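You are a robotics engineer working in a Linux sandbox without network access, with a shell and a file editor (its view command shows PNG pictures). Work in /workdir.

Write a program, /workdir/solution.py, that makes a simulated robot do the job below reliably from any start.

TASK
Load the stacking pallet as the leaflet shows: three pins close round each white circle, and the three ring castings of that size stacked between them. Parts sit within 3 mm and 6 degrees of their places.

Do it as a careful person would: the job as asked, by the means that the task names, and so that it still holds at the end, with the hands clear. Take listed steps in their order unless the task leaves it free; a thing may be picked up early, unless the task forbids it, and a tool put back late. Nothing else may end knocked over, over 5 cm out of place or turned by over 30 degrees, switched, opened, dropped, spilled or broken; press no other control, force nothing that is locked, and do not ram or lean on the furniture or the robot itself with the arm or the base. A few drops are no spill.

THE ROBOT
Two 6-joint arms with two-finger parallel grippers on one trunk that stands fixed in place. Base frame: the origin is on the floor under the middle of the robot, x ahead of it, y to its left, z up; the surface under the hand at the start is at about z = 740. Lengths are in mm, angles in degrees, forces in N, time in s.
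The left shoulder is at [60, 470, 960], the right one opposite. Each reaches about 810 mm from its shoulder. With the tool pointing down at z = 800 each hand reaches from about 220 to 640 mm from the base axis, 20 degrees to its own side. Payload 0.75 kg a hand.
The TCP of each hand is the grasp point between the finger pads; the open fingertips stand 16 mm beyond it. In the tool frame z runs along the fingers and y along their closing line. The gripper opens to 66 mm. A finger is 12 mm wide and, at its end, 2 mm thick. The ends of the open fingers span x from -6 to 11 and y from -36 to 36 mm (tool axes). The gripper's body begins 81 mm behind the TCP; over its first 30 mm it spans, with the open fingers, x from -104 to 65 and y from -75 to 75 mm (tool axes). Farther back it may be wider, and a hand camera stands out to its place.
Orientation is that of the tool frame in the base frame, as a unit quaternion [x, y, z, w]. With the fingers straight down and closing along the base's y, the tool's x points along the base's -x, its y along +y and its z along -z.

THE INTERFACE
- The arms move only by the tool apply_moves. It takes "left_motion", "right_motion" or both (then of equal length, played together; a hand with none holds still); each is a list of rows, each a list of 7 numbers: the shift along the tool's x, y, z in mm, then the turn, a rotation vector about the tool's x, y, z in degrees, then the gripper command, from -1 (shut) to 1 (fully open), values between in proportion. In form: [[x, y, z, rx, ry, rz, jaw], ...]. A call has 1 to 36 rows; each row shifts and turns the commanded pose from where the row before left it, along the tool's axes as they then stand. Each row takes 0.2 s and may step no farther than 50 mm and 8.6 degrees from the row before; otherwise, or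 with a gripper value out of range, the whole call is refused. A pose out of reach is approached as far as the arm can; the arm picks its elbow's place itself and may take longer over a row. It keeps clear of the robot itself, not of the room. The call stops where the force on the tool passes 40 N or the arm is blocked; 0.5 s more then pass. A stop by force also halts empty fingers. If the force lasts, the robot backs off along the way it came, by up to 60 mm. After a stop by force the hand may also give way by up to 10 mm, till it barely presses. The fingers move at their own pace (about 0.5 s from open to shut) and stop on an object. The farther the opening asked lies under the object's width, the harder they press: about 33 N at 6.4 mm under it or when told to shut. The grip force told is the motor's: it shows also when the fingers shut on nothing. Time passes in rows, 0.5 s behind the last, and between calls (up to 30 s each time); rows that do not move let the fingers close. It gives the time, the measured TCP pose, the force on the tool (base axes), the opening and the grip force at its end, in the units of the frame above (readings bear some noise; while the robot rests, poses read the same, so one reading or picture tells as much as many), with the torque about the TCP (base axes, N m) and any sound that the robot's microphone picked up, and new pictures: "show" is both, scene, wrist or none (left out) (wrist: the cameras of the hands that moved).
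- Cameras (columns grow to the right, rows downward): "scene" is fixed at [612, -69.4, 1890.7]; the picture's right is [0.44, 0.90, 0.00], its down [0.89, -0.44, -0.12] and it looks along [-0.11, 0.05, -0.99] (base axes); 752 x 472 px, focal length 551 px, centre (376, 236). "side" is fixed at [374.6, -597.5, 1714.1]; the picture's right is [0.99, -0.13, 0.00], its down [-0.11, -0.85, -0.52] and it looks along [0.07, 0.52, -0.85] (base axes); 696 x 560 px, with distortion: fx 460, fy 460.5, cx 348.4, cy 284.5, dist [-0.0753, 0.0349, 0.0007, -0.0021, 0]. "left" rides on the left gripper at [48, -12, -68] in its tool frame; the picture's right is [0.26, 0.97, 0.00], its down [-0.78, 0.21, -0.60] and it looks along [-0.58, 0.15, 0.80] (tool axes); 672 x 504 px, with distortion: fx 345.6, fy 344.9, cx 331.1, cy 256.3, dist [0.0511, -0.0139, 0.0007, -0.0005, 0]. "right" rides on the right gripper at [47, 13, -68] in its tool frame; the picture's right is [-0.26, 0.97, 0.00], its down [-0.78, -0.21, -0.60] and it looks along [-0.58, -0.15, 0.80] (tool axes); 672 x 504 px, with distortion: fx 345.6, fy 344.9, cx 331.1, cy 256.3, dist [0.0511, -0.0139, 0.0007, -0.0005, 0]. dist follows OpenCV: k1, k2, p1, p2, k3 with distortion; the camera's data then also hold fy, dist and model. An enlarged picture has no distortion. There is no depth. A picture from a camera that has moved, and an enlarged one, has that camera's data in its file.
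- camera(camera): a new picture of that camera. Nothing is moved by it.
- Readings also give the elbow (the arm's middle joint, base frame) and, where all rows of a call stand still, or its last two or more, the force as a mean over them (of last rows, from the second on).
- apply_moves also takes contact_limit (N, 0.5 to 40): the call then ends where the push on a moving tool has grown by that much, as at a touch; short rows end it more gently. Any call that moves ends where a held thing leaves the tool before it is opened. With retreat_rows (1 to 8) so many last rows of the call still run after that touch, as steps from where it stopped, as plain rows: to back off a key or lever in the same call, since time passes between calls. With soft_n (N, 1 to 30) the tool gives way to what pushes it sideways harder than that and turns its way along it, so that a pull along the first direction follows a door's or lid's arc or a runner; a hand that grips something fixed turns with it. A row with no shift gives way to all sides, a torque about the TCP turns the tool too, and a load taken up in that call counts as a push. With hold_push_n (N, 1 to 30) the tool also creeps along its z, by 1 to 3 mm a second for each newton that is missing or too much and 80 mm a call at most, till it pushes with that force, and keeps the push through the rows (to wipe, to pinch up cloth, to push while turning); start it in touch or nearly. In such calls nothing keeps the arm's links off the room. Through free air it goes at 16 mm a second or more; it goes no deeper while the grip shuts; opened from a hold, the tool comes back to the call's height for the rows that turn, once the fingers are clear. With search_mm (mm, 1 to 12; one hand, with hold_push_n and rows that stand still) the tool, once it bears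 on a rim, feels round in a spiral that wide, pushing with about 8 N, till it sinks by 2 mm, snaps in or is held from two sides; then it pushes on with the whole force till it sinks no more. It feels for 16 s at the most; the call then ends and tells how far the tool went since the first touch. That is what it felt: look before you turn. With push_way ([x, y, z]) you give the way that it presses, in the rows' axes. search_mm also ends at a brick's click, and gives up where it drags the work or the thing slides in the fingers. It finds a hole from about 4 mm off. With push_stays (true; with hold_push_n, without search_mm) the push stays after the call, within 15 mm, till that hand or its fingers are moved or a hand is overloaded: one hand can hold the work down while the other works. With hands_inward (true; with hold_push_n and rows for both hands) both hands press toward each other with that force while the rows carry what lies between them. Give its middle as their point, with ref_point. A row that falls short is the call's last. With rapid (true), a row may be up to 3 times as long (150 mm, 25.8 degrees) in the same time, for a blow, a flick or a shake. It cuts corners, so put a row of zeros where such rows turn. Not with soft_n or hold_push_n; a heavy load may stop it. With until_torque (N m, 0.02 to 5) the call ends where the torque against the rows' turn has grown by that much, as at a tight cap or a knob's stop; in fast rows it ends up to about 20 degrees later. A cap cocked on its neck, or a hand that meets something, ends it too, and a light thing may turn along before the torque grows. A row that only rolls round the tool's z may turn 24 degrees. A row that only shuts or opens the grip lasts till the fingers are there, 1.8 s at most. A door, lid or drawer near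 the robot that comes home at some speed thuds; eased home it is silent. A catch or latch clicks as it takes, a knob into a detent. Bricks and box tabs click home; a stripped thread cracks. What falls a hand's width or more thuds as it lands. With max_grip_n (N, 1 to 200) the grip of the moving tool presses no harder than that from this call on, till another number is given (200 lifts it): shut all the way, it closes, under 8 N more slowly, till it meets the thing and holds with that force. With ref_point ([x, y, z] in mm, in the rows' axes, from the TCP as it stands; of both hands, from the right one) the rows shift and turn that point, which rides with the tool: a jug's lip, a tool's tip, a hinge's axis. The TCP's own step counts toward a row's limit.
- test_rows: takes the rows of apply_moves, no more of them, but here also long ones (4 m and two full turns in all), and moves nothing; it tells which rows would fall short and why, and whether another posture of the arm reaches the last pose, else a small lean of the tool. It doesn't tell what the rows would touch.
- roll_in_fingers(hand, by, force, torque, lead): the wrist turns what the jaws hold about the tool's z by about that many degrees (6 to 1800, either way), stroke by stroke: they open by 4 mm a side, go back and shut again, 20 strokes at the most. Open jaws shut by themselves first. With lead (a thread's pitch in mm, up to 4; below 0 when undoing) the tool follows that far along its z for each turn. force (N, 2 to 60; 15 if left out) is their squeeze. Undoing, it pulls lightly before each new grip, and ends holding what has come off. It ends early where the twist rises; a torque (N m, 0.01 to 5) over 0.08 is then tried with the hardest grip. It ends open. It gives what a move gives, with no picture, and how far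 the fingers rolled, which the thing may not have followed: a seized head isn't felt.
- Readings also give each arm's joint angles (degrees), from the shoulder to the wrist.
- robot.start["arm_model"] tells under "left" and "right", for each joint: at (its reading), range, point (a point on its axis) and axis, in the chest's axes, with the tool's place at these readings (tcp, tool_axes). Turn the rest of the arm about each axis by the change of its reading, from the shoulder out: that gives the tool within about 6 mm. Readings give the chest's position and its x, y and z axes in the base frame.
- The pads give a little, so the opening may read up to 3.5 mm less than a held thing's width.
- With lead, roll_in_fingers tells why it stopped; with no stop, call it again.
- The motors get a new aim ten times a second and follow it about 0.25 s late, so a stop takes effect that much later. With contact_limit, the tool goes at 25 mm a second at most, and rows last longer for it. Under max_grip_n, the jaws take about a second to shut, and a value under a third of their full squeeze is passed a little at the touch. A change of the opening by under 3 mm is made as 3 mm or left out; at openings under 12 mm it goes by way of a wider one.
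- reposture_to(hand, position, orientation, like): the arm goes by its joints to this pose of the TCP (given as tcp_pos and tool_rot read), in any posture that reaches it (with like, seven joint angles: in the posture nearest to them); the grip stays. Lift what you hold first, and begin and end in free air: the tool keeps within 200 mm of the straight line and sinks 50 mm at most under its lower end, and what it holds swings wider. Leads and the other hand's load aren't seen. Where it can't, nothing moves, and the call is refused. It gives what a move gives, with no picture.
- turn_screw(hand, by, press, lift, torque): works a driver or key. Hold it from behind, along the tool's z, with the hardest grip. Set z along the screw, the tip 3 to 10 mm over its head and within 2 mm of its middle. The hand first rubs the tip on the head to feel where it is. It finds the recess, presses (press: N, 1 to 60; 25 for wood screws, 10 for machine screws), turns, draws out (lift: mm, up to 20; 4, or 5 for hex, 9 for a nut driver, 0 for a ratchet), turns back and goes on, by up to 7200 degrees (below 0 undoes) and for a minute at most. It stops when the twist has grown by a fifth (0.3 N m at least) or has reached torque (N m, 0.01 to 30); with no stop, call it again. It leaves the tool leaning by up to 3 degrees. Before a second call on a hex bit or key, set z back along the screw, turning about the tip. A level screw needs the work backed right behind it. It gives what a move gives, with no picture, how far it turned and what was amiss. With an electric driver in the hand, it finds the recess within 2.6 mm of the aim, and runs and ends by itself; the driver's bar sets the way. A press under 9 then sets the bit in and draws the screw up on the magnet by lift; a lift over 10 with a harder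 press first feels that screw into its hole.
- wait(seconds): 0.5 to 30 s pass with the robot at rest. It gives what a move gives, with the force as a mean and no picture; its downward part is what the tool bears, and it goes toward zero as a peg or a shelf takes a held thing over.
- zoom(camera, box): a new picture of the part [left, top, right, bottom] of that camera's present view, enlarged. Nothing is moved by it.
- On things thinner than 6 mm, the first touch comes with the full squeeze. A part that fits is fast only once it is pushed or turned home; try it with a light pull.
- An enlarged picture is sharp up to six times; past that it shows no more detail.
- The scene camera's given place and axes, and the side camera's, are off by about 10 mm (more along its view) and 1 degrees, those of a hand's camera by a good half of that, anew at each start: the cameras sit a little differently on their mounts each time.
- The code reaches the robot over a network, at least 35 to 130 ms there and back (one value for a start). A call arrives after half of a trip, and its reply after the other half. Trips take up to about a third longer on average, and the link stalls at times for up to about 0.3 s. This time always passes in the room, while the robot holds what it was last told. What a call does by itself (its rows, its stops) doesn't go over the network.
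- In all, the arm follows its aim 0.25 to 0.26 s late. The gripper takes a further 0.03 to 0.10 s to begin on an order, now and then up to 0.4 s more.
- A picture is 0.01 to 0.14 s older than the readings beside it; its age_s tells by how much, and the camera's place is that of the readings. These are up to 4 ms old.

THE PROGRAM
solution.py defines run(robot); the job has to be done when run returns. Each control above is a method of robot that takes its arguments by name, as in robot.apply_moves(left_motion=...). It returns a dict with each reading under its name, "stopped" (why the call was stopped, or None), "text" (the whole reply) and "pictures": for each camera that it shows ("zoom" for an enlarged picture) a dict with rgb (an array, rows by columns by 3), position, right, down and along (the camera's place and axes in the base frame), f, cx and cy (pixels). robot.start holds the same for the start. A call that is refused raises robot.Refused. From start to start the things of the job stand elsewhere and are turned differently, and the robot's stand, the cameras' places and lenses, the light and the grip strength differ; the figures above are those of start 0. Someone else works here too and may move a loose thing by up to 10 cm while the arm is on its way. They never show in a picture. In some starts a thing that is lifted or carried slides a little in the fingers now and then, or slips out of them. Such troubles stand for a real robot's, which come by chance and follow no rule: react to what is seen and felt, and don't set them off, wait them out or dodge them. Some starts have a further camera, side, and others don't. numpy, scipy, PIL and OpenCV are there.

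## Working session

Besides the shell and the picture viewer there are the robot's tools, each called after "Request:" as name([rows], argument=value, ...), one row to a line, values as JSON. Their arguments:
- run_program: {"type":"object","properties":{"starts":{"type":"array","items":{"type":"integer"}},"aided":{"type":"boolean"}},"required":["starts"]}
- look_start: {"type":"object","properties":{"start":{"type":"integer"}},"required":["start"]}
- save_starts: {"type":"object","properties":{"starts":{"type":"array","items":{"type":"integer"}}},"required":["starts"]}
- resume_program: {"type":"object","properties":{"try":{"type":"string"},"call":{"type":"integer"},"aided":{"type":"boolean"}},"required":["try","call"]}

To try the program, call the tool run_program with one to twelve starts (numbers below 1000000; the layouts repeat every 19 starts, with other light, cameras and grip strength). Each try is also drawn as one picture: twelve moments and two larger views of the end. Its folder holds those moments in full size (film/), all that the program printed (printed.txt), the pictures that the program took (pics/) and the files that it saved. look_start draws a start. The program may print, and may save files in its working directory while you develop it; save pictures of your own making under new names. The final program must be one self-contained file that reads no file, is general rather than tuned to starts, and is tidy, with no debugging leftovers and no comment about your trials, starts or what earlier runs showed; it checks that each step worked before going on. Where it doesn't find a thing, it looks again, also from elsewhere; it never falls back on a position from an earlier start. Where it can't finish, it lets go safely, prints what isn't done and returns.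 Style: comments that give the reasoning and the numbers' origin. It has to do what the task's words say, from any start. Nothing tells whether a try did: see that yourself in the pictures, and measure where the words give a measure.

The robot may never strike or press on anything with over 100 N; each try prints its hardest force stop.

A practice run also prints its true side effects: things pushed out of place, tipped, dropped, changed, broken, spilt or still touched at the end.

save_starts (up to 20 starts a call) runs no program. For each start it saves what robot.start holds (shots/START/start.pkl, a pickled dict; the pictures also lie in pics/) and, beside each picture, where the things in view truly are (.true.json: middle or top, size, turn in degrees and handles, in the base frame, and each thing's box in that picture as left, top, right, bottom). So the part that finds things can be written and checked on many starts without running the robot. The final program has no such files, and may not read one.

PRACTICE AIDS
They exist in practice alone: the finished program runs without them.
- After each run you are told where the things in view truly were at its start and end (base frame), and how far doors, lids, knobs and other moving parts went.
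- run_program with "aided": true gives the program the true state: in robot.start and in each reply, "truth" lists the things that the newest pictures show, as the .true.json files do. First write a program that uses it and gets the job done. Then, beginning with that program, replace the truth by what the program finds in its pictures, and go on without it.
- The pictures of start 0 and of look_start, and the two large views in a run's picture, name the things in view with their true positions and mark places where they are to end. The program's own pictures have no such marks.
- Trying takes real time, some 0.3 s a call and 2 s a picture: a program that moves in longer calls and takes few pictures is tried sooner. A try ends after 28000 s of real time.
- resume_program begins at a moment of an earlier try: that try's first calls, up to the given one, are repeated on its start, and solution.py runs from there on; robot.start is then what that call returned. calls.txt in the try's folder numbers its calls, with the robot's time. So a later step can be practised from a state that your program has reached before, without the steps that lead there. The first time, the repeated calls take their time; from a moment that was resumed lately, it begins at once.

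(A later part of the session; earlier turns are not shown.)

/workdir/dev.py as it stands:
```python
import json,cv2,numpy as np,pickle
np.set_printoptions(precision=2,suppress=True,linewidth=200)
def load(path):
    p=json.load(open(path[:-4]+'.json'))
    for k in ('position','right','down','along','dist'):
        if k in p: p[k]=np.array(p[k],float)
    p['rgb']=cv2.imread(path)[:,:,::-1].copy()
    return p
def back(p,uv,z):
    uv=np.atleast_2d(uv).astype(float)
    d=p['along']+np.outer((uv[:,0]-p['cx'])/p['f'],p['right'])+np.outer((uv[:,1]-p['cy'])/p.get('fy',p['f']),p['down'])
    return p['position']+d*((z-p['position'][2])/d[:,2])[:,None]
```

```bash
cd /workdir; head -52 runs/004_start2/printed.txt | cut -c1-200; ls runs/004_start2/pics/*.png; python3 -c "
import cv2,numpy as np,glob
f=sorted(glob.glob('runs/004_start2/pics/*right.png'))[1:]
a=[cv2.imread(x) for x in f]
cv2.imwrite('v/a.png',np.vstack([np.hstack(a[0:2]),np.hstack(a[2:4]),np.hstack(a[4:6])]))"
```

```text
 left 3.4 cmd [ 250.  470. 1037.] err [ 0.4 -1.2 -2.3] [-1.3 -0.1  0. ] F [4.0, -0.4, 2.2] 66.0 [0.4, -31.9, 0.0, 124.1, 0.0, 88.2, 0.2] None
time: 3.4
left_tcp_pos: [250.4, 468.8, 1034.7]
left_tool_rot: [0.002, 1.0, 0.0, -0.004]
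left_contact_force: [4.0, -0.4, 2.2]
left_ft_torque: [-0.03, -0.02, 0.1]
left_opening: 66.0
left_finger_force: 0.1
left_joint angles: [0.4, -31.9, 0.0, 124.1, 0.0, 88.2, 0.2]
left_elbow: [-48.0, 471.2, 1246.0]
right_tcp_pos: [367.2, -276.8, 1051.5]
right_tool_rot: [-0.002, 1.0, -0.004, -0.007]
right_contact_force: [0.4, 0.2, 1.1]
right_ft_torque: [-0.05, 0.02, 0.0]
right_opening: 66.0
right_finger_force: 0.1
right_joint angles: [32.2, 1.4, 0.0, 90.0, 0.0, 89.6, 31.9]
right_elbow: [116.2, -434.9, 1258.9]
left joints allow a turn about the tool's z of: [170.0, -170.0]
chest position: [0.0, 0.1, 960.0]
chest axes: [[1.0, 0.0, 0.0], [0.0, 1.0, 0.0], [0.0, 0.0, 1.0]]
A right 5.5 cmd [ 440. -110.  900.] err [ 1.  -4.2  0.3] [-0.9  0.1 -0.3] F [-4.1, -3.1, -0.1] 66.0 [42.9, 20.6, 0.0, 98.5, 0.7, 31.7, -2.5] None
zero right 6.3 cmd [ 440. -110.  900.] err [ 1.1 -3.3  0.1] [-0.7  0.  -0.3] F [-3.9, -2.9, 1.2] 66.0 [42.9, 20.6, 0.0, 98.4, 0.8, 31.5, -2.6] None
zero right 7.1 cmd [ 440. -110.  900.] err [ 1.2 -3.2  0.1] [-0.7  0.  -0.3] F [-3.9, -3.2, 1.2] 66.0 [42.9, 20.6, 0.0, 98.4, 0.8, 31.5, -2.6] None
zero right 7.8 cmd [ 440. -110.  900.] err [ 1.2 -3.1  0.2] [-0.7  0.  -0.3] F [-4.6, -3.5, 0.8] 66.0 [42.9, 20.7, 0.0, 98.4, 0.8, 31.5, -2.6] None
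[1, 0, 0] right 8.6 cmd [ 441. -110.  900.] err [ 0.2 -3.2 -0.7] [-0.7  0.  -0.2] F [-5.1, -2.9, 1.3] 66.0 [42.9, 20.8, 0.0, 98.4, 1.0, 31.4, -2.8] None
[1, 0, 0] right 9.4 cmd [ 442. -110.  900.] err [-0.8 -2.8 -1.6] [-0.8  0.1 -0.1] F [-5.3, -4.8, 0.5] 66.0 [42.9, 20.9, 0.0, 98.3, 1.0, 31.4, -2.9] None
[1, 0, 0] right 10.2 cmd [ 443. -110.  900.] err [-1.7 -1.9 -1.3] [-0.5  0.1 -0.1] F [-3.7, -3.7, -0.2] 66.0 [42.9, 20.9, 0.0, 98.3, 1.2, 31.3, -3.0] None
[1, 0, 0] right 11.0 cmd [ 444. -110.  900.] err [-2.2 -1.4 -1.2] [-0.5  0.   0. ] F [-5.6, -4.9, 0.6] 66.0 [42.9, 21.0, 0.0, 98.2, 1.3, 31.3, -3.1] None
[1, 0, 0] right 11.7 cmd [ 445. -110.  900.] err [-2.6 -1.  -1.1] [-0.5  0.   0. ] F [-5.9, -4.6, 0.7] 66.0 [42.9, 21.2, 0.0, 97.9, 1.3, 31.3, -3.1] None
[1, 0, 0] right 12.5 cmd [ 446. -110.  900.] err [-2.6 -1.  -1.1] [-0.6  0.  -0. ] F [-5.9, -3.8, 0.4] 66.0 [42.8, 21.2, 0.0, 97.8, 1.5, 31.4, -3.4] None
[-1, 0, 0] right 13.2 cmd [ 445. -110.  900.] err [-1.3 -1.  -1. ] [-0.5 -0.1  0. ] F [-3.7, -2.6, 0.8] 66.0 [42.8, 21.3, 0.0, 97.7, 1.5, 31.4, -3.4] None
[-1, 0, 0] right 14.0 cmd [ 444. -110.  900.] err [-0.3 -1.  -0.9] [-0.5 -0.1  0. ] F [-1.0, -2.1, -0.2] 66.0 [42.8, 21.3, 0.0, 97.7, 1.5, 31.4, -3.4] None
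[-1, 0, 0] right 14.8 cmd [ 443. -110.  900.] err [ 0.8 -0.9 -0.9] [-0.5 -0.1  0. ] F [0.5, -0.1, 0.4] 66.0 [42.8, 21.3, 0.0, 97.7, 1.5, 31.4, -3.4] None
[-1, 0, 0] right 15.5 cmd [ 442. -110.  900.] err [ 1.9 -1.  -1. ] [-0.5 -0.  -0.1] F [4.1, 2.7, 0.6] 66.0 [42.8, 21.3, 0.0, 97.7, 1.3, 31.3, -3.2] None
[-1, 0, 0] right 16.3 cmd [ 441. -110.  900.] err [ 2.8 -1.3 -1.4] [-0.6 -0.1 -0.1] F [2.5, 2.3, 1.0] 66.0 [42.8, 21.3, 0.0, 97.8, 1.2, 31.3, -3.0] None
[-1, 0, 0] right 17.0 cmd [ 440. -110.  900.] err [ 3.  -2.  -2.7] [-0.6 -0.  -0.3] F [4.0, 2.2, 0.3] 66.0 [42.9, 21.3, 0.0, 98.1, 1.1, 31.1, -2.9] None
[0, 1, 0] right 17.8 cmd [ 440. -109.  900.] err [ 2.5 -2.6 -2.8] [-0.6 -0.  -0.3] F [1.6, 1.1, -0.9] 66.0 [42.9, 21.3, 0.0, 98.1, 1.0, 31.1, -2.7] None
[0, 1, 0] right 18.5 cmd [ 440. -108.  900.] err [ 1.8 -2.9 -2.9] [-0.6 -0.  -0.3] F [-0.1, -1.5, -0.5] 66.0 [43.1, 21.3, 0.0, 98.1, 0.9, 31.1, -2.5] None
[0, 1, 0] right 19.3 cmd [ 440. -107.  900.] err [ 1.5 -3.7 -2.9] [-0.6  0.1 -0.2] F [-0.9, -2.4, -1.0] 66.0 [43.1, 21.3, 0.0, 98.1, 0.8, 31.2, -2.4] None
[0, 1, 0] right 20.1 cmd [ 440. -106.  900.] err [ 0.9 -4.  -3. ] [-0.6  0.  -0.1] F [-2.5, -3.0, 0.3] 66.0 [43.2, 21.3, 0.0, 98.1, 0.7, 31.2, -2.2] None
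[0, 1, 0] right 20.8 cmd [ 440. -105.  900.] err [ 0.8 -4.1 -2. ] [-0.7  0.  -0.2] F [-3.6, -4.9, -0.4] 66.0 [43.3, 21.3, 0.0, 97.9, 0.6, 31.4, -2.1] None
[0, 1, 0] right 21.6 cmd [ 440. -104.  900.] err [ 0.5 -4.4 -1.9] [-0.7  0.  -0.2] F [-4.0, -5.2, 0.0] 66.0 [43.5, 21.3, 0.0, 97.8, 0.5, 31.4, -1.8] None
[0, -1, 0] right 22.3 cmd [ 440. -105.  900.] err [ 0.3 -3.1 -1.8] [-0.7 -0.1 -0.1] F [-2.3, -2.8, 1.0] 66.0 [43.5, 21.3, 0.0, 97.8, 0.4, 31.4, -1.8] None
[0, -1, 0] right 23.1 cmd [ 440. -106.  900.] err [ 0.3 -1.9 -1.8] [-0.6 -0.1 -0.1] F [-2.5, -1.3, 0.8] 66.0 [43.5, 21.3, 0.0, 97.8, 0.5, 31.4, -1.8] None
[0, -1, 0] right 23.8 cmd [ 440. -107.  900.] err [ 0.5 -0.7 -1.8] [-0.6 -0.1 -0.1] F [-0.8, 0.4, 0.7] 66.0 [43.5, 21.3, 0.0, 97.8, 0.5, 31.3, -1.9] None
[0, -1, 0] right 24.6 cmd [ 440. -108.  900.] err [ 0.5  0.7 -1.6] [-0.5 -0.  -0.1] F [2.5, 2.6, 0.9] 66.0 [43.5, 21.3, 0.0, 97.8, 0.7, 31.2, -2.1] None
[0, -1, 0] right 25.3 cmd [ 440. -109.  900.] err [ 0.4  1.6 -1.8] [-0.5 -0.  -0.1] F [2.5, 4.0, 0.9] 66.0 [43.5, 21.3, 0.0, 97.9, 0.7, 31.2, -2.2] None
[0, -1, 0] right 26.1 cmd [ 440. -110.  900.] err [-0.6  1.9 -2.6] [-0.6  0.  -0. ] F [3.4, 4.3, 0.3] 66.0 [43.5, 21.3, 0.0, 98.0, 0.8, 31.2, -2.3] None
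[0, 0, 1] right 26.9 cmd [ 440. -110.  901.] err [-0.5  1.7 -3.7] [-0.6  0.1  0.1] F [1.5, 3.3, -0.9] 66.0 [43.4, 21.3, 0.0, 98.1, 0.9, 31.2, -2.3] None
[0, 0, 1] right 27.6 cmd [ 440. -110.  902.] err [-0.5  1.2 -5.1] [-0.7  0.1  0. ] F [2.4, 3.1, -0.3] 66.0 [43.4, 21.3, 0.0, 98.1, 0.9, 31.3, -2.4] None
[0, 0, 1] right 28.4 cmd [ 440. -110.  903.] err [-0.6  0.9 -6.2] [-0.7  0.2 -0. ] F [3.3, 4.4, -1.2] 66.0 [43.4, 21.3, 0.0, 98.1, 0.9, 31.4, -2.4] None
runs/004_start2/pics/000_left.png
runs/004_start2/pics/000_right.png
runs/004_start2/pics/000_scene.png
runs/004_start2/pics/000_side.png
runs/004_start2/pics/002_right.png
runs/004_start2/pics/002_scene.png
runs/004_start2/pics/047_right.png
runs/004_start2/pics/047_scene.png
runs/004_start2/pics/048_right.png
runs/004_start2/pics/049_right.png
runs/004_start2/pics/050_right.png
runs/004_start2/pics/051_right.png
runs/004_start2/pics/053_right.png
runs/004_start2/pics/054_right.png
```

View /workdir/v/a.png

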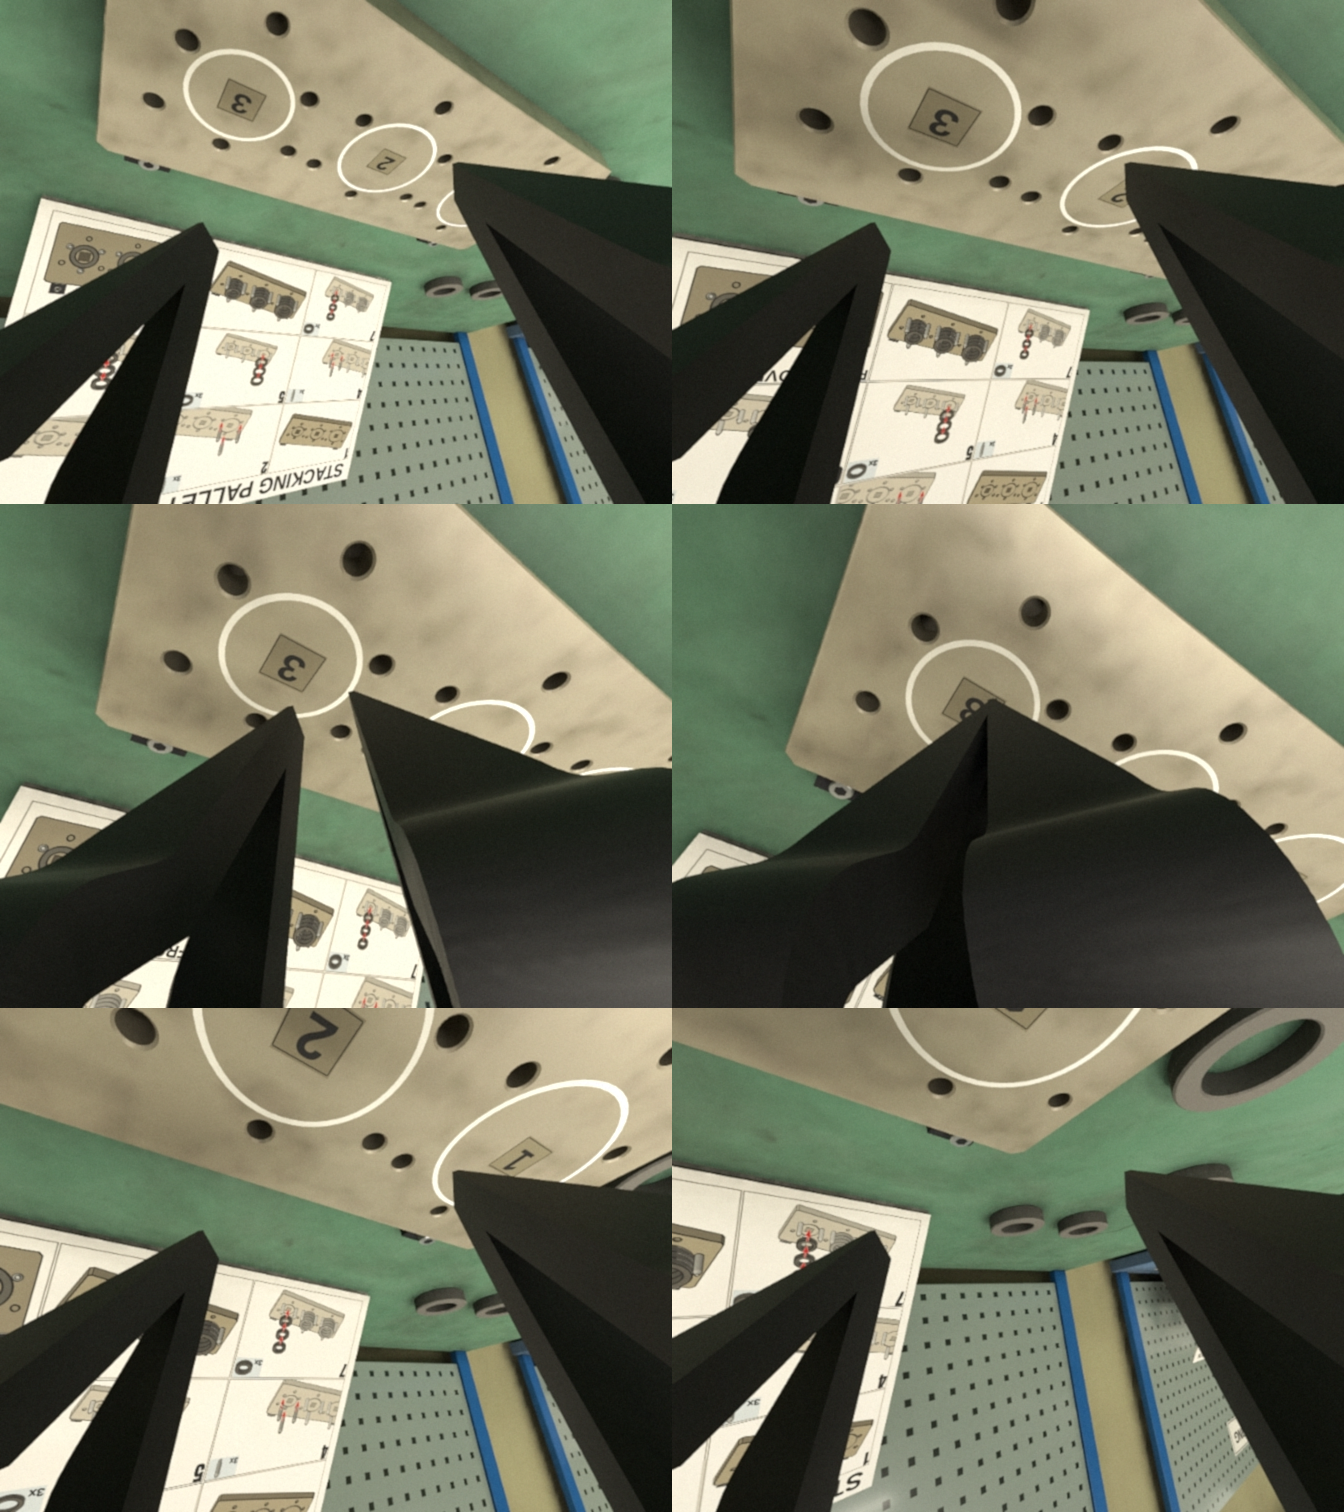

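```bash
cd /workdir; cat > vis.py <<'EOF'
import cv2
import numpy as np
from scipy.spatial.transform import Rotation

TABLE_Z = 740.0
PALLET_H = 22.0
CIRCLE_Y = (117.7, 0.0, -108.8)
RING_R = (42.0, 36.0, 30.0)
HOLE_R = 6.0


def rot(vector):
    return Rotation.from_rotvec(vector).as_matrix()


def rotvec(matrix):
    return Rotation.from_matrix(matrix).as_rotvec()


def pose(R, p):
    T = np.eye(4)
    T[:3, :3], T[:3, 3] = R, p
    return T


def inv(T):
    return pose(T[:3, :3].T, -T[:3, :3].T @ T[:3, 3])


def apply(T, points):
    return np.asarray(points, float) @ T[:3, :3].T + T[:3, 3]


def flat_pose(x, y, z, yaw):
    return pose(rot([0, 0, yaw]), [x, y, z])


def around(radius, degrees):
    a = np.radians(np.asarray(degrees, float))
    return np.stack([radius * np.cos(a), radius * np.sin(a), 0 * a], -1)


CIRCLES = np.array([[0.0, y, 0.0] for y in CIRCLE_Y])
PIN_HOLES = np.array([c + around(r + 8, [0, 120, -120]) for c, r in zip(CIRCLES, RING_R)])
SPARE_HOLES = np.array([c + around(r + 17, [180, 60, -60]) for c, r in zip(CIRCLES, RING_R)])
HOLES = np.concatenate([PIN_HOLES.reshape(-1, 3), SPARE_HOLES.reshape(-1, 3)])


class Picture:
    def __init__(self, data):
        self.rgb = np.ascontiguousarray(data["rgb"])
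        self.gray = self.rgb.astype(np.float32).mean(2)
        self.size = np.array(self.gray.shape[::-1])
        self.f = np.array([data["f"], data.get("fy", data["f"])], float)
        self.c = np.array([data["cx"], data["cy"]], float) - 0.5
        self.dist = np.array(data.get("dist", np.zeros(5)), float)
        axes = np.column_stack([data["right"], data["down"], data["along"]])
        self.pose = pose(Rotation.from_matrix(axes).as_matrix(), data["position"])

    def project(self, points):
        depth = np.maximum(points[..., 2], 1e-3)
        x, y = np.clip(points[..., 0] / depth, -2, 2), np.clip(points[..., 1] / depth, -2, 2)
        k1, k2, p1, p2 = self.dist[:4]
        r2 = np.minimum(x * x + y * y, 2.0)
        k = 1 + k1 * r2 + k2 * r2 * r2
        u = x * k + 2 * p1 * x * y + p2 * (r2 + 2 * x * x)
        v = y * k + 2 * p2 * x * y + p1 * (r2 + 2 * y * y)
        return np.stack([u, v], -1) * self.f + self.c

    def rays(self, pixels):
        K = np.array([[self.f[0], 0, self.c[0]], [0, self.f[1], self.c[1]], [0, 0, 1]])
        xy = cv2.undistortPoints(np.asarray(pixels, float).reshape(-1, 1, 2), K, self.dist)[:, 0]
        return np.column_stack([xy, np.ones(len(xy))])

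    def inside(self, pixels, margin=2):
        return np.all((pixels >= margin) & (pixels <= self.size - 1 - margin), axis=-1)

    def sample(self, image, pixels):
        pixels = pixels.astype(np.float32)
        return cv2.remap(image, pixels[..., 0], pixels[..., 1], cv2.INTER_LINEAR, borderMode=cv2.BORDER_REPLICATE)

    def from_above(self, camera, z, xs, ys):
        grid = np.stack([*np.meshgrid(xs, ys, indexing="ij"), np.full((len(xs), len(ys)), z)], -1)
        pixels = self.project(apply(inv(camera), grid))
        return self.sample(self.rgb, pixels).astype(np.float32), self.inside(pixels)


def find_pallet(pic, step=2.0):
    xs, ys = np.arange(250, 800, step), np.arange(-420, 420, step)
    z = TABLE_Z + PALLET_H
    top, seen = pic.from_above(pic.pose, z, xs, ys)
    g = np.log(top.mean(2) + 10)
    closed = cv2.morphologyEx(g, cv2.MORPH_CLOSE, cv2.getStructuringElement(cv2.MORPH_ELLIPSE, (9, 9)))
    dark = np.clip(cv2.GaussianBlur(closed - g, (0, 0), 1.5), 0, 0.45) * seen
    best = (-1e9,)
    n = int(190 / step)
    for yaw in np.radians(np.arange(-180, 180, 1.5)):
        score = np.zeros((len(xs) + 2 * n, len(ys) + 2 * n), np.float32)
        for h in np.round(apply(flat_pose(0, 0, 0, yaw), HOLES)[:, :2] / step).astype(int):
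            score[n - h[0]:n - h[0] + len(xs), n - h[1]:n - h[1] + len(ys)] += dark
        i, j = np.unravel_index(score.argmax(), score.shape)
        if score[i, j] > best[0]:
            best = (score[i, j], xs[0] + (i - n) * step, ys[0] + (j - n) * step, yaw)
    return flat_pose(best[1], best[2], z, best[3]), best[0]
EOF
cat > /tmp/a.py <<'EOF'
import sys; sys.path.insert(0,'/workdir')
from dev import *
from vis import *
import time
for i in range(19):
    s=pickle.load(open(f'shots/{i}/start.pkl','rb'))
    pic=Picture(s['pictures']['scene'])
    t=time.time();T,sc=find_pallet(pic)
    C=apply(T,CIRCLES);H=apply(T,PIN_HOLES)
    dl=lambda P:np.linalg.norm(P[...,:2]-[60,470],axis=-1).round(); dr=lambda P:np.linalg.norm(P[...,:2]-[60,-470],axis=-1).round()
    print(i,T[:2,3],np.degrees(rotvec(T[:3,:3])[2]).round(1),round(float(sc),1),'L c',dl(C),'R c',dr(C),'R h1',dr(H[0]),'R h2',dr(H[1]),'L h2',dl(H[1]),round(time.time()-t,2))
EOF
python3 /tmp/a.py
```

```text
0 [530. -12.] -1.5 8.1 L c [597. 673. 753.] R c [745. 656. 583.] R h1 [777. 765. 696.] R h2 [688. 670. 614.] L h2 [705. 631. 685.] 0.17
1 [550.  -4.] 0.0 7.1 L c [606. 682. 761.] R c [762. 676. 606.] R h1 [795. 781. 713.] R h2 [709. 688. 634.] L h2 [714. 640. 694.] 0.18
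2 [526.   0.] -3.0 8.1 L c [589. 662. 739.] R c [754. 662. 585.] R h1 [784. 776. 704.] R h2 [692. 677. 619.] L h2 [695. 620. 673.] 0.17
3 [ 516. -126.] 0.0 8.1 L c [661. 750. 839.] R c [649. 571. 513.] R h1 [685. 664. 601.] R h2 [607. 578. 531.] L h2 [778. 707. 768.] 0.18
4 [510.  10.] 0.0 7.3 L c [565. 644. 725.] R c [748. 658. 583.] R h1 [779. 769. 699.] R h2 [689. 672. 615.] L h2 [675. 601. 657.] 0.17
5 [532.  64.] -1.5 8.1 L c [556. 623. 696.] R c [806. 713. 633.] R h1 [836. 829. 757.] R h2 [742. 729. 669.] L h2 [657. 582. 631.] 0.18
6 [524.  -4.] 1.5 7.4 L c [583. 663. 747.] R c [744. 658. 588.] R h1 [777. 762. 694.] R h2 [690. 669. 616.] L h2 [694. 620. 678.] 0.16
7 [540. -60.] 0.0 7.3 L c [633. 715. 799.] R c [713. 631. 567.] R h1 [748. 730. 665.] R h2 [665. 641. 590.] L h2 [745. 672. 730.] 0.17
8 [510.  -8.] -1.5 8.1 L c [579. 656. 738.] R c [736. 645. 570.] R h1 [767. 757. 686.] R h2 [676. 659. 602.] L h2 [688. 614. 669.] 0.17
9 [530.  12.] 0.0 6.4 L c [580. 656. 736.] R c [762. 673. 600.] R h1 [794. 782. 712.] R h2 [705. 686. 631.] L h2 [688. 614. 668.] 0.17
10 [526.  42.] 0.0 8.1 L c [560. 633. 711.] R c [783. 692. 616.] R h1 [814. 805. 734.] R h2 [723. 707. 649.] L h2 [666. 591. 644.] 0.18
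11 [512. -22.] 0.0 6.7 L c [587. 668. 752.] R c [724. 636. 565.] R h1 [756. 744. 675.] R h2 [668. 649. 594.] L h2 [699. 625. 683.] 0.17
12 [530. -36.] 1.5 7.2 L c [607. 691. 776.] R c [723. 640. 574.] R h1 [757. 740. 674.] R h2 [673. 650. 598.] L h2 [720. 648. 706.] 0.16
13 [534. -14.] 0.0 7.5 L c [599. 677. 759.] R c [744. 658. 588.] R h1 [777. 763. 695.] R h2 [690. 670. 616.] L h2 [709. 635. 691.] 0.18
14 [556. -26.] -1.5 7.2 L c [626. 701. 780.] R c [751. 666. 596.] R h1 [785. 770. 702.] R h2 [698. 677. 624.] L h2 [734. 659. 713.] 0.17
15 [502.  16.] 0.0 8.1 L c [555. 634. 716.] R c [748. 657. 581.] R h1 [779. 770. 699.] R h2 [687. 672. 614.] L h2 [665. 591. 647.] 0.17
16 [514.   6.] -1.5 7.3 L c [573. 649. 729.] R c [749. 658. 582.] R h1 [780. 771. 700.] R h2 [688. 673. 615.] L h2 [681. 607. 661.] 0.17
17 [534. -18.] 1.5 7.5 L c [599. 680. 764.] R c [739. 655. 588.] R h1 [773. 757. 690.] R h2 [688. 666. 613.] L h2 [711. 637. 695.] 0.17
18 [536.  -4.] -1.5 7.0 L c [597. 672. 751.] R c [755. 666. 593.] R h1 [787. 775. 706.] R h2 [697. 679. 624.] L h2 [704. 630. 683.] 0.16
```

```bash
cd /workdir; cat >> vis.py <<'EOF'


def circle_marks(centre, radius, n, u=(1, 0, 0), v=(0, 1, 0)):
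    """Points on a circle, and the outward direction at each."""
    a = np.arange(n) * 2 * np.pi / n
    out = np.outer(np.cos(a), u) + np.outer(np.sin(a), v)
    return np.asarray(centre) + radius * out, out, np.outer(-np.sin(a), u) + np.outer(np.cos(a), v)


def image_normals(pic, T, points, out, along):
    uv = pic.project(apply(T, points))
    t = pic.project(apply(T, points + 0.1 * along)) - uv
    n = np.stack([t[:, 1], -t[:, 0]], 1) / np.maximum(np.linalg.norm(t, axis=1), 1e-9)[:, None]
    scale = np.sum((pic.project(apply(T, points + 0.1 * out)) - uv) * n, 1) * 10
    return uv, n * np.where(scale < 0, -1, 1)[:, None], np.abs(scale)


def peaks(response, offsets):
    k = np.clip(response.argmax(1), 1, len(offsets) - 2)
    i = np.arange(len(k))
    a, b, c = response[i, k - 1], response[i, k], response[i, k + 1]
    shift = np.clip(0.5 * (a - c) / np.minimum(a - 2 * b + c, -1e-9), -0.5, 0.5)
    return offsets[k] + shift * (offsets[1] - offsets[0]), np.where((b >= a) & (b >= c), b, 0)


def profiles(pic, image, uv, n, offsets):
    return pic.sample(image, uv[:, None] + n[:, None] * offsets[..., None])


def twist(x):
    return pose(rot(x[:3]), x[3:])


def solve_pose(pic, T, points, found, normals, weight, prior, sigma, scale):
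    """prior: expected T; sigma (rad, mm): how far the camera may be from that."""
    for _ in range(4):
        def residual(U):
            return np.sum((pic.project(apply(U, points)) - found) * normals, 1)
        r = residual(T)
        steps = np.diag([1e-4] * 3 + [1e-2] * 3)
        J = np.column_stack([(residual(twist(s) @ T) - r) / s.sum() for s in steps])
        w = weight / (1 + (r / scale) ** 2) ** 2
        D = T @ inv(prior)
        d = np.r_[rotvec(D[:3, :3]), D[:3, 3]]
        P = np.diag(1 / np.repeat(sigma, 3) ** 2)
        A = J.T @ (J * w[:, None]) + P
        T = twist(-np.linalg.solve(A, J.T @ (w * r) + P @ d)) @ T
    return T, residual(T), A


def dark_spots(pic):
    g = np.log(cv2.GaussianBlur(pic.gray, (0, 0), 1.0) + 10)
    half = cv2.resize(g, None, fx=0.5, fy=0.5, interpolation=cv2.INTER_AREA)
    closed = cv2.morphologyEx(half, cv2.MORPH_CLOSE, cv2.getStructuringElement(cv2.MORPH_ELLIPSE, (31, 31)))
    depth = cv2.resize(closed, tuple(pic.size)) - g
    spots = []
    for contour in cv2.findContours((depth > 0.4).astype(np.uint8), cv2.RETR_EXTERNAL, cv2.CHAIN_APPROX_NONE)[0]:
        if len(contour) >= 10:
            centre, axes, _ = cv2.fitEllipse(contour)
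            if cv2.contourArea(contour) > 0.85 * np.pi / 4 * axes[0] * axes[1] and axes[0] > 0.2 * axes[1]:
                spots.append([*centre, axes[1]])
    return np.array(spots).reshape(-1, 3)


def match_spots(pic, prior, model, spots, size, sigma, gate):
    """Pose (model to camera) that lays most model points on spots."""
    best, best_score = None, 0
    cam = apply(prior, model)
    uv = pic.project(cam)
    rays = pic.rays(spots[:, :2])
    rays /= np.linalg.norm(rays, axis=1)[:, None]
    two = np.tile(np.eye(2), (len(model), 1))
    for i in np.flatnonzero(pic.inside(uv, -60) & (cam[:, 2] > 20)):
        a = cam[i] / np.linalg.norm(cam[i])
        for ray in rays[rays @ a > np.cos(gate)]:
            T = pose(rot(np.cross(a, ray)), [0, 0, 0]) @ prior
            for reach in (9.0, 6.0, 3.0):
                c = apply(T, model)
                per_mm = pic.f[0] / np.maximum(c[:, 2], 1)
                d = np.linalg.norm(pic.project(c)[:, None] - spots[:, :2], axis=2) / per_mm[:, None]
                d[np.abs(np.log(spots[:, 2] / (size * per_mm[:, None]))) > 0.55] = 99
                ok = (d.min(1) < reach) & (c[:, 2] > 20)
                if ok.sum() < 3:
                    break
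                T, r, _ = solve_pose(pic, T, np.repeat(model, 2, 0), np.repeat(spots[d.argmin(1), :2], 2, 0), two,
                                     np.repeat(ok / 2.0, 2), prior, sigma, 3 * reach)
            else:
                D = T @ inv(prior)
                r = np.linalg.norm(r.reshape(-1, 2), axis=1) / per_mm
                score = np.sum(ok / (1 + (r / 1.0) ** 2))
                score -= 0.1 * (np.sum(rotvec(D[:3, :3]) ** 2) / sigma[0] ** 2 + np.sum(D[:3, 3] ** 2) / sigma[1] ** 2)
                if score > best_score:
                    best, best_score = T, score
    return best, best_score


LINE_R = [r - 1.0 for r in RING_R]


def pallet_marks():
    lines = [circle_marks(c, r, 72) for c, r in zip(CIRCLES, LINE_R)]
    rims = [circle_marks(h, HOLE_R, 16) for h in HOLES]
    return [np.concatenate(x) for x in zip(*lines)], [np.concatenate(x) for x in zip(*rims)]


def fit_pallet(pic, T, prior, sigma, debug=None):
    g = np.log(cv2.GaussianBlur(pic.gray, (0, 0), 0.7) + 10)
    lines, rims = pallet_marks()
    for reach in (5.0, 3.0, 2.0):
        offsets = np.arange(-reach, reach + 0.1, 0.5)
        uv, n, per_mm = image_normals(pic, T, *lines)
        side = (1.1 * per_mm + 1.2)[:, None]
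        mid = profiles(pic, g, uv, n, offsets) + profiles(pic, g, uv, n, offsets + side / 2) + profiles(pic, g, uv, n, offsets - side / 2)
        a, b = profiles(pic, g, uv, n, offsets + side * 1.3), profiles(pic, g, uv, n, offsets - side * 1.3)
        at, strength = peaks(mid / 3 - (a + b) / 2, offsets)
        ok = pic.inside(uv, 6) & (strength > 0.04) & (np.abs(a - b).min(1) < 0.15)
        uv2, n2, per_mm2 = image_normals(pic, T, *rims)
        at2, strength2 = peaks(profiles(pic, g, uv2, n2, offsets + 1) - profiles(pic, g, uv2, n2, offsets - 1), offsets)
        ok2 = pic.inside(uv2, 6) & (strength2 > 0.15)
        points = np.r_[lines[0], rims[0]]
        found = np.r_[uv + n * at[:, None], uv2 + n2 * at2[:, None]]
        weight = np.r_[ok * 1.0, ok2 * 0.3]
        T, r, A = solve_pose(pic, T, points, found, np.r_[n, n2], weight, prior, sigma, reach / 3)
    if debug is not None:
        debug.update(points=points, found=found, weight=weight, r=r, per_mm=np.r_[per_mm, per_mm2], normals=np.r_[n, n2])
    return T, np.sum(weight * (np.abs(r) < 1)), A
EOF
cat >> dev.py <<'EOF'
def draw(pic,uv,col=(0,0,255),im=None,s=2):
    if im is None: im=cv2.resize(pic.rgb[:,:,::-1],None,fx=s,fy=s,interpolation=cv2.INTER_CUBIC)
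    for u in np.atleast_2d(uv):
        if np.all(np.abs(u)<5000): cv2.circle(im,tuple(np.round(((u+.5)*s-.5)*8).astype(int)),8,col,-1,cv2.LINE_AA,3)
    return im
EOF
cat > /tmp/a.py <<'EOF'
import sys; sys.path.insert(0,'/workdir')
from dev import *
from vis import *
import time,glob
z=Picture(load('runs/003_start2/pics/001_zoom.png'))
P,sc=find_pallet(z); print(P,sc)
T0=inv(z.pose)@P
T,sc=match_spots(z,T0,HOLES,dark_spots(z),11,(0.02,10),0.01)
d={}
T,n,A=fit_pallet(z,T,T0,(0.02,10),d)
ok=d['weight']>0
print(n,[ (np.median((d['r']/d['per_mm'])[a:b][ok[a:b]]).round(2),np.std(d['r'][a:b][ok[a:b]]).round(2)) for a,b in((0,72),(72,144),(144,216),(216,999))])
print(z.pose@T)
CM=pose(np.column_stack([[-0.26,0.97,0],[-0.78,-0.21,-0.60],[-.58,-.15,.8]]),[47,13,-68])
ims=[]
for f in sorted(glob.glob('runs/004_start2/pics/*right.png')):
    pic=Picture(load(f)); t=time.time()
    T0=inv(pic.pose)@P
    T,sc=match_spots(pic,T0,HOLES,dark_spots(pic),11,(0.08,15),0.25)
    if T is None: print(f,'none'); continue
    d={}
    T,n,A=fit_pallet(pic,T,T0,(0.08,15),d)
    C=P@inv(T)
    tool=C@inv(CM); tr=pic.pose@inv(CM)
    ok=d['weight']>0
    print(f[-13:],round(sc,1),round(n),'dcam',C[:3,3]-pic.pose[:3,3],'dtcp',tool[:3,3]-tr[:3,3],'rot base',np.degrees(rotvec(C[:3,:3]@pic.pose[:3,:3].T)),'rot tool',np.degrees(rotvec(tr[:3,:3].T@tool[:3,:3])),'sd',np.degrees(np.sqrt(np.diag(np.linalg.inv(A))[:3])),np.median(np.abs(d['r'][ok])).round(2),round(time.time()-t,2))
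    im=draw(pic,d['found'][ok],(0,255,0)); ims.append(draw(pic,pic.project(apply(T,d['points'])),im=im)[:560])
cv2.imwrite('v/a.png',np.vstack(ims[2:4]))
EOF
python3 /tmp/a.py
```

```text
[[  1.     0.05   0.   526.  ]
 [ -0.05   1.    -0.     0.  ]
 [ -0.     0.     1.   762.  ]
 [  0.     0.     0.     1.  ]] 8.099998
232.8 [(np.float64(0.29), np.float64(0.56)), (np.float64(0.25), np.float64(0.08)), (np.float64(0.28), np.float64(0.48)), (np.float64(0.33), np.float64(0.49))]
[[  1.     0.02  -0.01 526.73]
 [ -0.02   1.    -0.01   1.  ]
 [  0.01   0.01   1.   758.81]
 [  0.     0.     0.     1.  ]]
000_right.png 2.7 35 dcam [-0.02  5.77 -7.44] dtcp [-2.13  6.9  -9.02] rot base [0.1  1.99 1.29] rot tool [-0.08  1.97 -1.32] sd [1.14 0.98 0.49] 0.16 0.04
002_right.png 14.5 190 dcam [-0.43 10.69 -6.53] dtcp [ 1.    7.3  -7.88] rot base [-2.21 -0.21 -1.8 ] rot tool [2.38 1.43 0.71] sd [0.2  0.14 0.13] 0.31 0.18
047_right.png 8.6 144 dcam [ 0.55  7.01 -6.53] dtcp [ 1.86  4.01 -7.71] rot base [-1.92 -0.2  -1.63] rot tool [2.1  1.24 0.68] sd [0.17 0.15 0.11] 0.31 0.1
048_right.png 8.8 121 dcam [ 0.6   6.56 -5.4 ] dtcp [ 0.62  4.34 -6.76] rot base [-1.47  0.52 -0.87] rot tool [0.87 1.42 0.67] sd [0.31 0.12 0.11] 0.29 0.11
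049_right.png 6.9 98 dcam [-0.26  4.38 -6.14] dtcp [-0.76  3.72 -6.67] rot base [-0.39  0.5  -0.27] rot tool [-0.08  0.63  0.26] sd [0.38 0.22 0.12] 0.21 0.06
050_right.png 7.8 81 dcam [ 6.29  3.98 -6.67] dtcp [ 7.48  1.22 -7.84] rot base [-2.13 -0.37 -1.3 ] rot tool [2.17 1.26 0.24] sd [0.29 0.16 0.11] 0.35 0.06
runs/004_start2/pics/051_right.png none
053_right.png 9.8 147 dcam [ 7.47  8.01 -8.33] dtcp [ 6.08  4.11 -9.02] rot base [-2.64  1.2  -1.45] rot tool [2.95 1.26 0.45] sd [0.21 0.15 0.08] 0.38 0.12
054_right.png 11.7 195 dcam [-2.44  8.53 -7.01] dtcp [-1.16  8.47 -6.73] rot base [ 0.11 -0.62 -0.65] rot tool [ 0.8  -0.11  0.41] sd [0.14 0.15 0.22] 0.38 0.14
```

View /workdir/v/a.png

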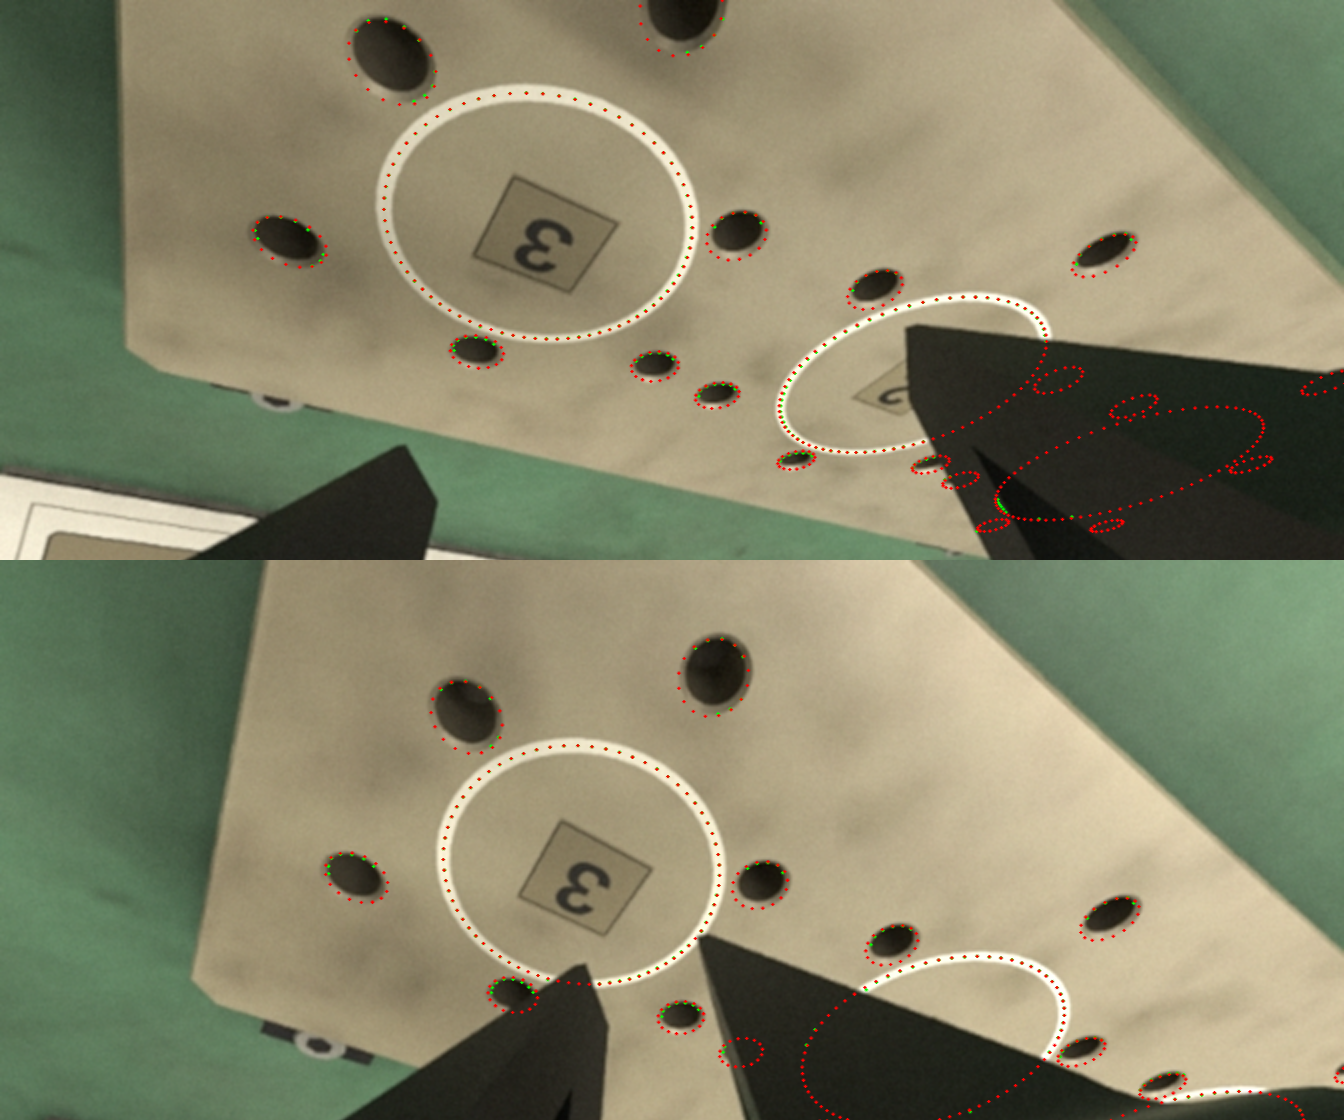

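```bash
cd /workdir; cat > arm0.py <<'EOF'

import pickle
np.set_printoptions(precision=1,suppress=True,linewidth=200)
SH={'left':np.array([60,470.]),'right':np.array([60,-470.])}
def toolR(head,tilt,roll=0):
    return (Rotation.from_euler('z',head,degrees=True)*Rotation.from_euler('y',180-tilt,degrees=True)*Rotation.from_euler('z',roll,degrees=True)).as_matrix()
def rows(A,B,jaw,step=35,turn=7):
    rv=rotvec(A[:3,:3].T@B[:3,:3]); d=B[:3,3]-A[:3,3]
    n=int(max(1,np.ceil(np.linalg.norm(d)/step),np.ceil(np.degrees(np.linalg.norm(rv))/turn)))
    return [[float(x) for x in (*((A[:3,:3]@rot(rv*i/n)).T@d/n),*np.degrees(rv/n),jaw)] for i in range(n)]
def read(r,h): return pose(Rotation.from_quat(r[h+'_tool_rot']).as_matrix(),r[h+'_tcp_pos'])
class Rig:
    def __init__(s,robot):
        s.robot=robot; s.cmd={h:read(robot.start,h) for h in SH}; s.log=[]; s.jaw={h:1 for h in SH}
    def go(s,h,p,R=None,jaw=None,show=None,tag='',step=35,hold=0,pr=True,**kw):
        T=pose(s.cmd[h][:3,:3] if R is None else R,p)
        if jaw is not None: s.jaw[h]=jaw
        a={h+'_motion':rows(s.cmd[h],T,s.jaw[h],step)+[[0]*6+[s.jaw[h]]]*hold}
        if show: a['show']=show
        r=s.robot.apply_moves(**a,**kw); s.cmd[h]=T; M=read(r,h)
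        s.log.append(dict(h=h,tag=tag,cmd=T,meas=M,q=r[h+'_joint angles'],F=r[h+'_contact_force'],Tq=r[h+'_ft_torque'],t=r['time'],open=r[h+'_opening'],pics=r.get('pictures')))
        if pr: print(tag,h,r['time'],'cmd',T[:3,3],'err',M[:3,3]-T[:3,3],np.degrees(rotvec(M[:3,:3]@T[:3,:3].T)),'F',r[h+'_contact_force'],r[h+'_opening'],r[h+'_finger_force'],r['stopped'])
        s.r=r
        return r
    def zoom(s,cam,p,half,tag=''):
        pic=Picture(s.robot.start['pictures'][cam]); c=apply(inv(pic.pose),p); uv=pic.project(c); w=half*pic.f[0]/c[2]; hh=w*pic.size[1]/pic.size[0]
        box=[int(max(0,uv[0]-w)),int(max(0,uv[1]-hh)),int(min(pic.size[0],uv[0]+w)),int(min(pic.size[1],uv[1]+hh))]
        r=s.robot.zoom(camera=cam,box=box); s.log.append(dict(tag='zoom'+tag,cam=cam,pics=r['pictures'],reads={h:read(s.r,h) for h in SH}))
    def save(s): pickle.dump(s.log,open('log.pkl','wb'))
EOF
cat > exp.py <<'EOF'
def run(robot):
    g=Rig(robot); rng=np.random.default_rng(0)
    g.go('left',[250,470,1037])
    for roll,jaw in ((0,1),(90,1),(90,-0.6)):
        g.go('right',[470,-60,1000],toolR(55,88,roll),jaw=jaw,hold=2)
        g.zoom('scene',[470-60*.57,-60-60*.82,1000],170,str(roll))
        g.zoom('scene',[470-30*.57,-60-30*.82,1000],95,str(roll))
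    g.go('right',[470,-60,1000],toolR(55,88,0),jaw=1)
    for h,p,R in (('right',[500,-100,860],toolR(40,20)),('right',[560,0,860],toolR(43,35)),('right',[400,-400,880],toolR(10,0)),('left',[520,110,860],toolR(-38,20))):
        g.go(h,np.array(p)+[0,0,80],R); g.go(h,p,R,hold=2)
        for i in range(45):
            d=rng.normal(size=3)*[7,7,12]; w=np.radians(rng.normal(size=3)*1.2)
            g.go(h,p+d,rot(w)@R,tag='fr',step=5 if i<30 else 30,hold=1,pr=False)
    g.save()
EOF
cat vis.py arm0.py exp.py > solution.py
```

```text
(no output)
```

Request:
run_program(starts=[2])

```text
start 2: the program ran to its end; ended at 285 s after 199 calls; force stops 0; side effects: none; picture: runs/005_start2/film.png
truly, at the start (base frame, mm): locating pin middle [347.0, -207.0, 781.0], turned -94.0 degrees; locating pin middle [344.0, -251.0, 781.0], turned -94.0 degrees; locating pin middle [341.0, -295.0, 781.0], turned -94.0 degrees; locating pin middle [391.0, -210.0, 781.0], turned -94.0 degrees; locating pin middle [388.0, -254.0, 781.0], turned -94.0 degrees; locating pin middle [385.0, -298.0, 781.0], turned -94.0 degrees; locating pin middle [435.0, -213.0, 781.0], turned -94.0 degrees; locating pin middle [432.0, -257.0, 781.0], turned -94.0 degrees; locating pin middle [429.0, -301.0, 781.0], turned -94.0 degrees; large ring casting middle [350.0, 234.0, 748.0], turned -67.0 degrees; large ring casting middle [589.0, 408.0, 748.0], turned 7.0 degrees; large ring casting middle [356.0, -442.0, 748.0], turned -62.0 degrees; medium ring casting middle [352.0, 382.0, 748.0], turned -80.0 degrees; medium ring casting middle [489.0, 239.0, 748.0], turned -52.0 degrees; medium ring casting middle [617.0, -410.0, 748.0], turned 1.0 degrees; small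 ring casting middle [704.0, 394.0, 748.0], turned -64.0 degrees
truly, at the end (base frame, mm): locating pin middle [347.0, -207.0, 781.0], turned -94.0 degrees; locating pin middle [344.0, -251.0, 781.0], turned -94.0 degrees; locating pin middle [341.0, -295.0, 781.0], turned -94.0 degrees; locating pin middle [391.0, -210.0, 781.0], turned -94.0 degrees; locating pin middle [388.0, -254.0, 781.0], turned -94.0 degrees; locating pin middle [385.0, -298.0, 781.0], turned -94.0 degrees; locating pin middle [435.0, -213.0, 781.0], turned -94.0 degrees; locating pin middle [432.0, -257.0, 781.0], turned -94.0 degrees; locating pin middle [429.0, -301.0, 781.0], turned -94.0 degrees; large ring casting middle [350.0, 234.0, 748.0], turned -67.0 degrees; large ring casting middle [589.0, 408.0, 748.0], turned 7.0 degrees; large ring casting middle [356.0, -442.0, 748.0], turned -62.0 degrees; medium ring casting middle [352.0, 382.0, 748.0], turned -80.0 degrees; medium ring casting middle [489.0, 239.0, 748.0], turned -52.0 degrees; medium ring casting middle [617.0, -410.0, 748.0], turned 1.0 degrees; small ring casting middle [704.0, 394.0, 748.0], turned -64.0 degrees
 left 3.4 cmd [ 250.  470. 1037.] err [ 0.4 -1.2 -2.3] [-1.3 -0.1  0. ] F [4.0, -0.4, 2.2] 66.0 0.1 None
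 right 6.3 cmd [ 470.  -60. 1000.] err [-32.9 -72.4  22. ] [-14.3  26.3 -14.7] F [0.3, -0.8, 2.6] 66.0 0.1 None
 right 9.9 cmd [ 470.  -60. 1000.] err [-34.3 -71.4  20.8] [-14.3  26.3 -14.3] F [0.3, -0.2, 0.9] 66.0 0.0 None
 right 11.6 cmd [ 470.  -60. 1000.] err [-33.3 -72.4  20.6] [-14.3  26.2 -14.6] F [0.5, -0.6, 1.6] 12.9 0.1 None
 right 15.1 cmd [ 470.  -60. 1000.] err [-33.5 -73.2  18.8] [-14.5  26.7 -15. ] F [-2.1, -1.3, 0.5] 66.0 0.3 None
 right 17.7 cmd [ 500. -100.  940.] err [-75.6 -88.3  26. ] [-14.7  26.6 -14.1] F [-6.8, -4.6, -1.6] 66.0 0.0 None
 right 19.2 cmd [ 500. -100.  860.] err [-108.4 -104.3   30.2] [-15.2  27.2 -14.7] F [6.8, 4.1, -1.8] 66.0 0.0 None
 right 85.5 cmd [560.   0. 940.] err [ -65.9 -115.1  -29.6] [-14.8  27.  -14.9] F [-8.7, -6.0, -0.9] 66.0 0.1 None
 right 87.0 cmd [560.   0. 860.] err [-100.1 -130.7  -27.5] [-15.3  27.3 -14.8] F [6.1, 5.6, -1.7] 66.0 0.0 None
 right 151.6 cmd [ 400. -400.  960.] err [-104.4  -35.3  146.9] [-14.2  27.6 -14.7] F [-0.5, 0.1, -3.2] 66.0 0.1 None
 right 153.2 cmd [ 400. -400.  880.] err [-141.6  -49.   162.8] [-14.   26.9 -14.5] F [4.4, 1.3, 1.9] 66.0 0.0 None
 left 221.2 cmd [520. 110. 940.] err [-1.2  3.6  0.6] [-0.4  0.7  0.6] F [-6.4, 5.0, -1.3] 66.0 0.0 None
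 left 222.8 cmd [520. 110. 860.] err [2.1 0.3 6.3] [-0.7  0.2  0.7] F [1.9, 0.4, 1.9] 66.0 0.0 None
```

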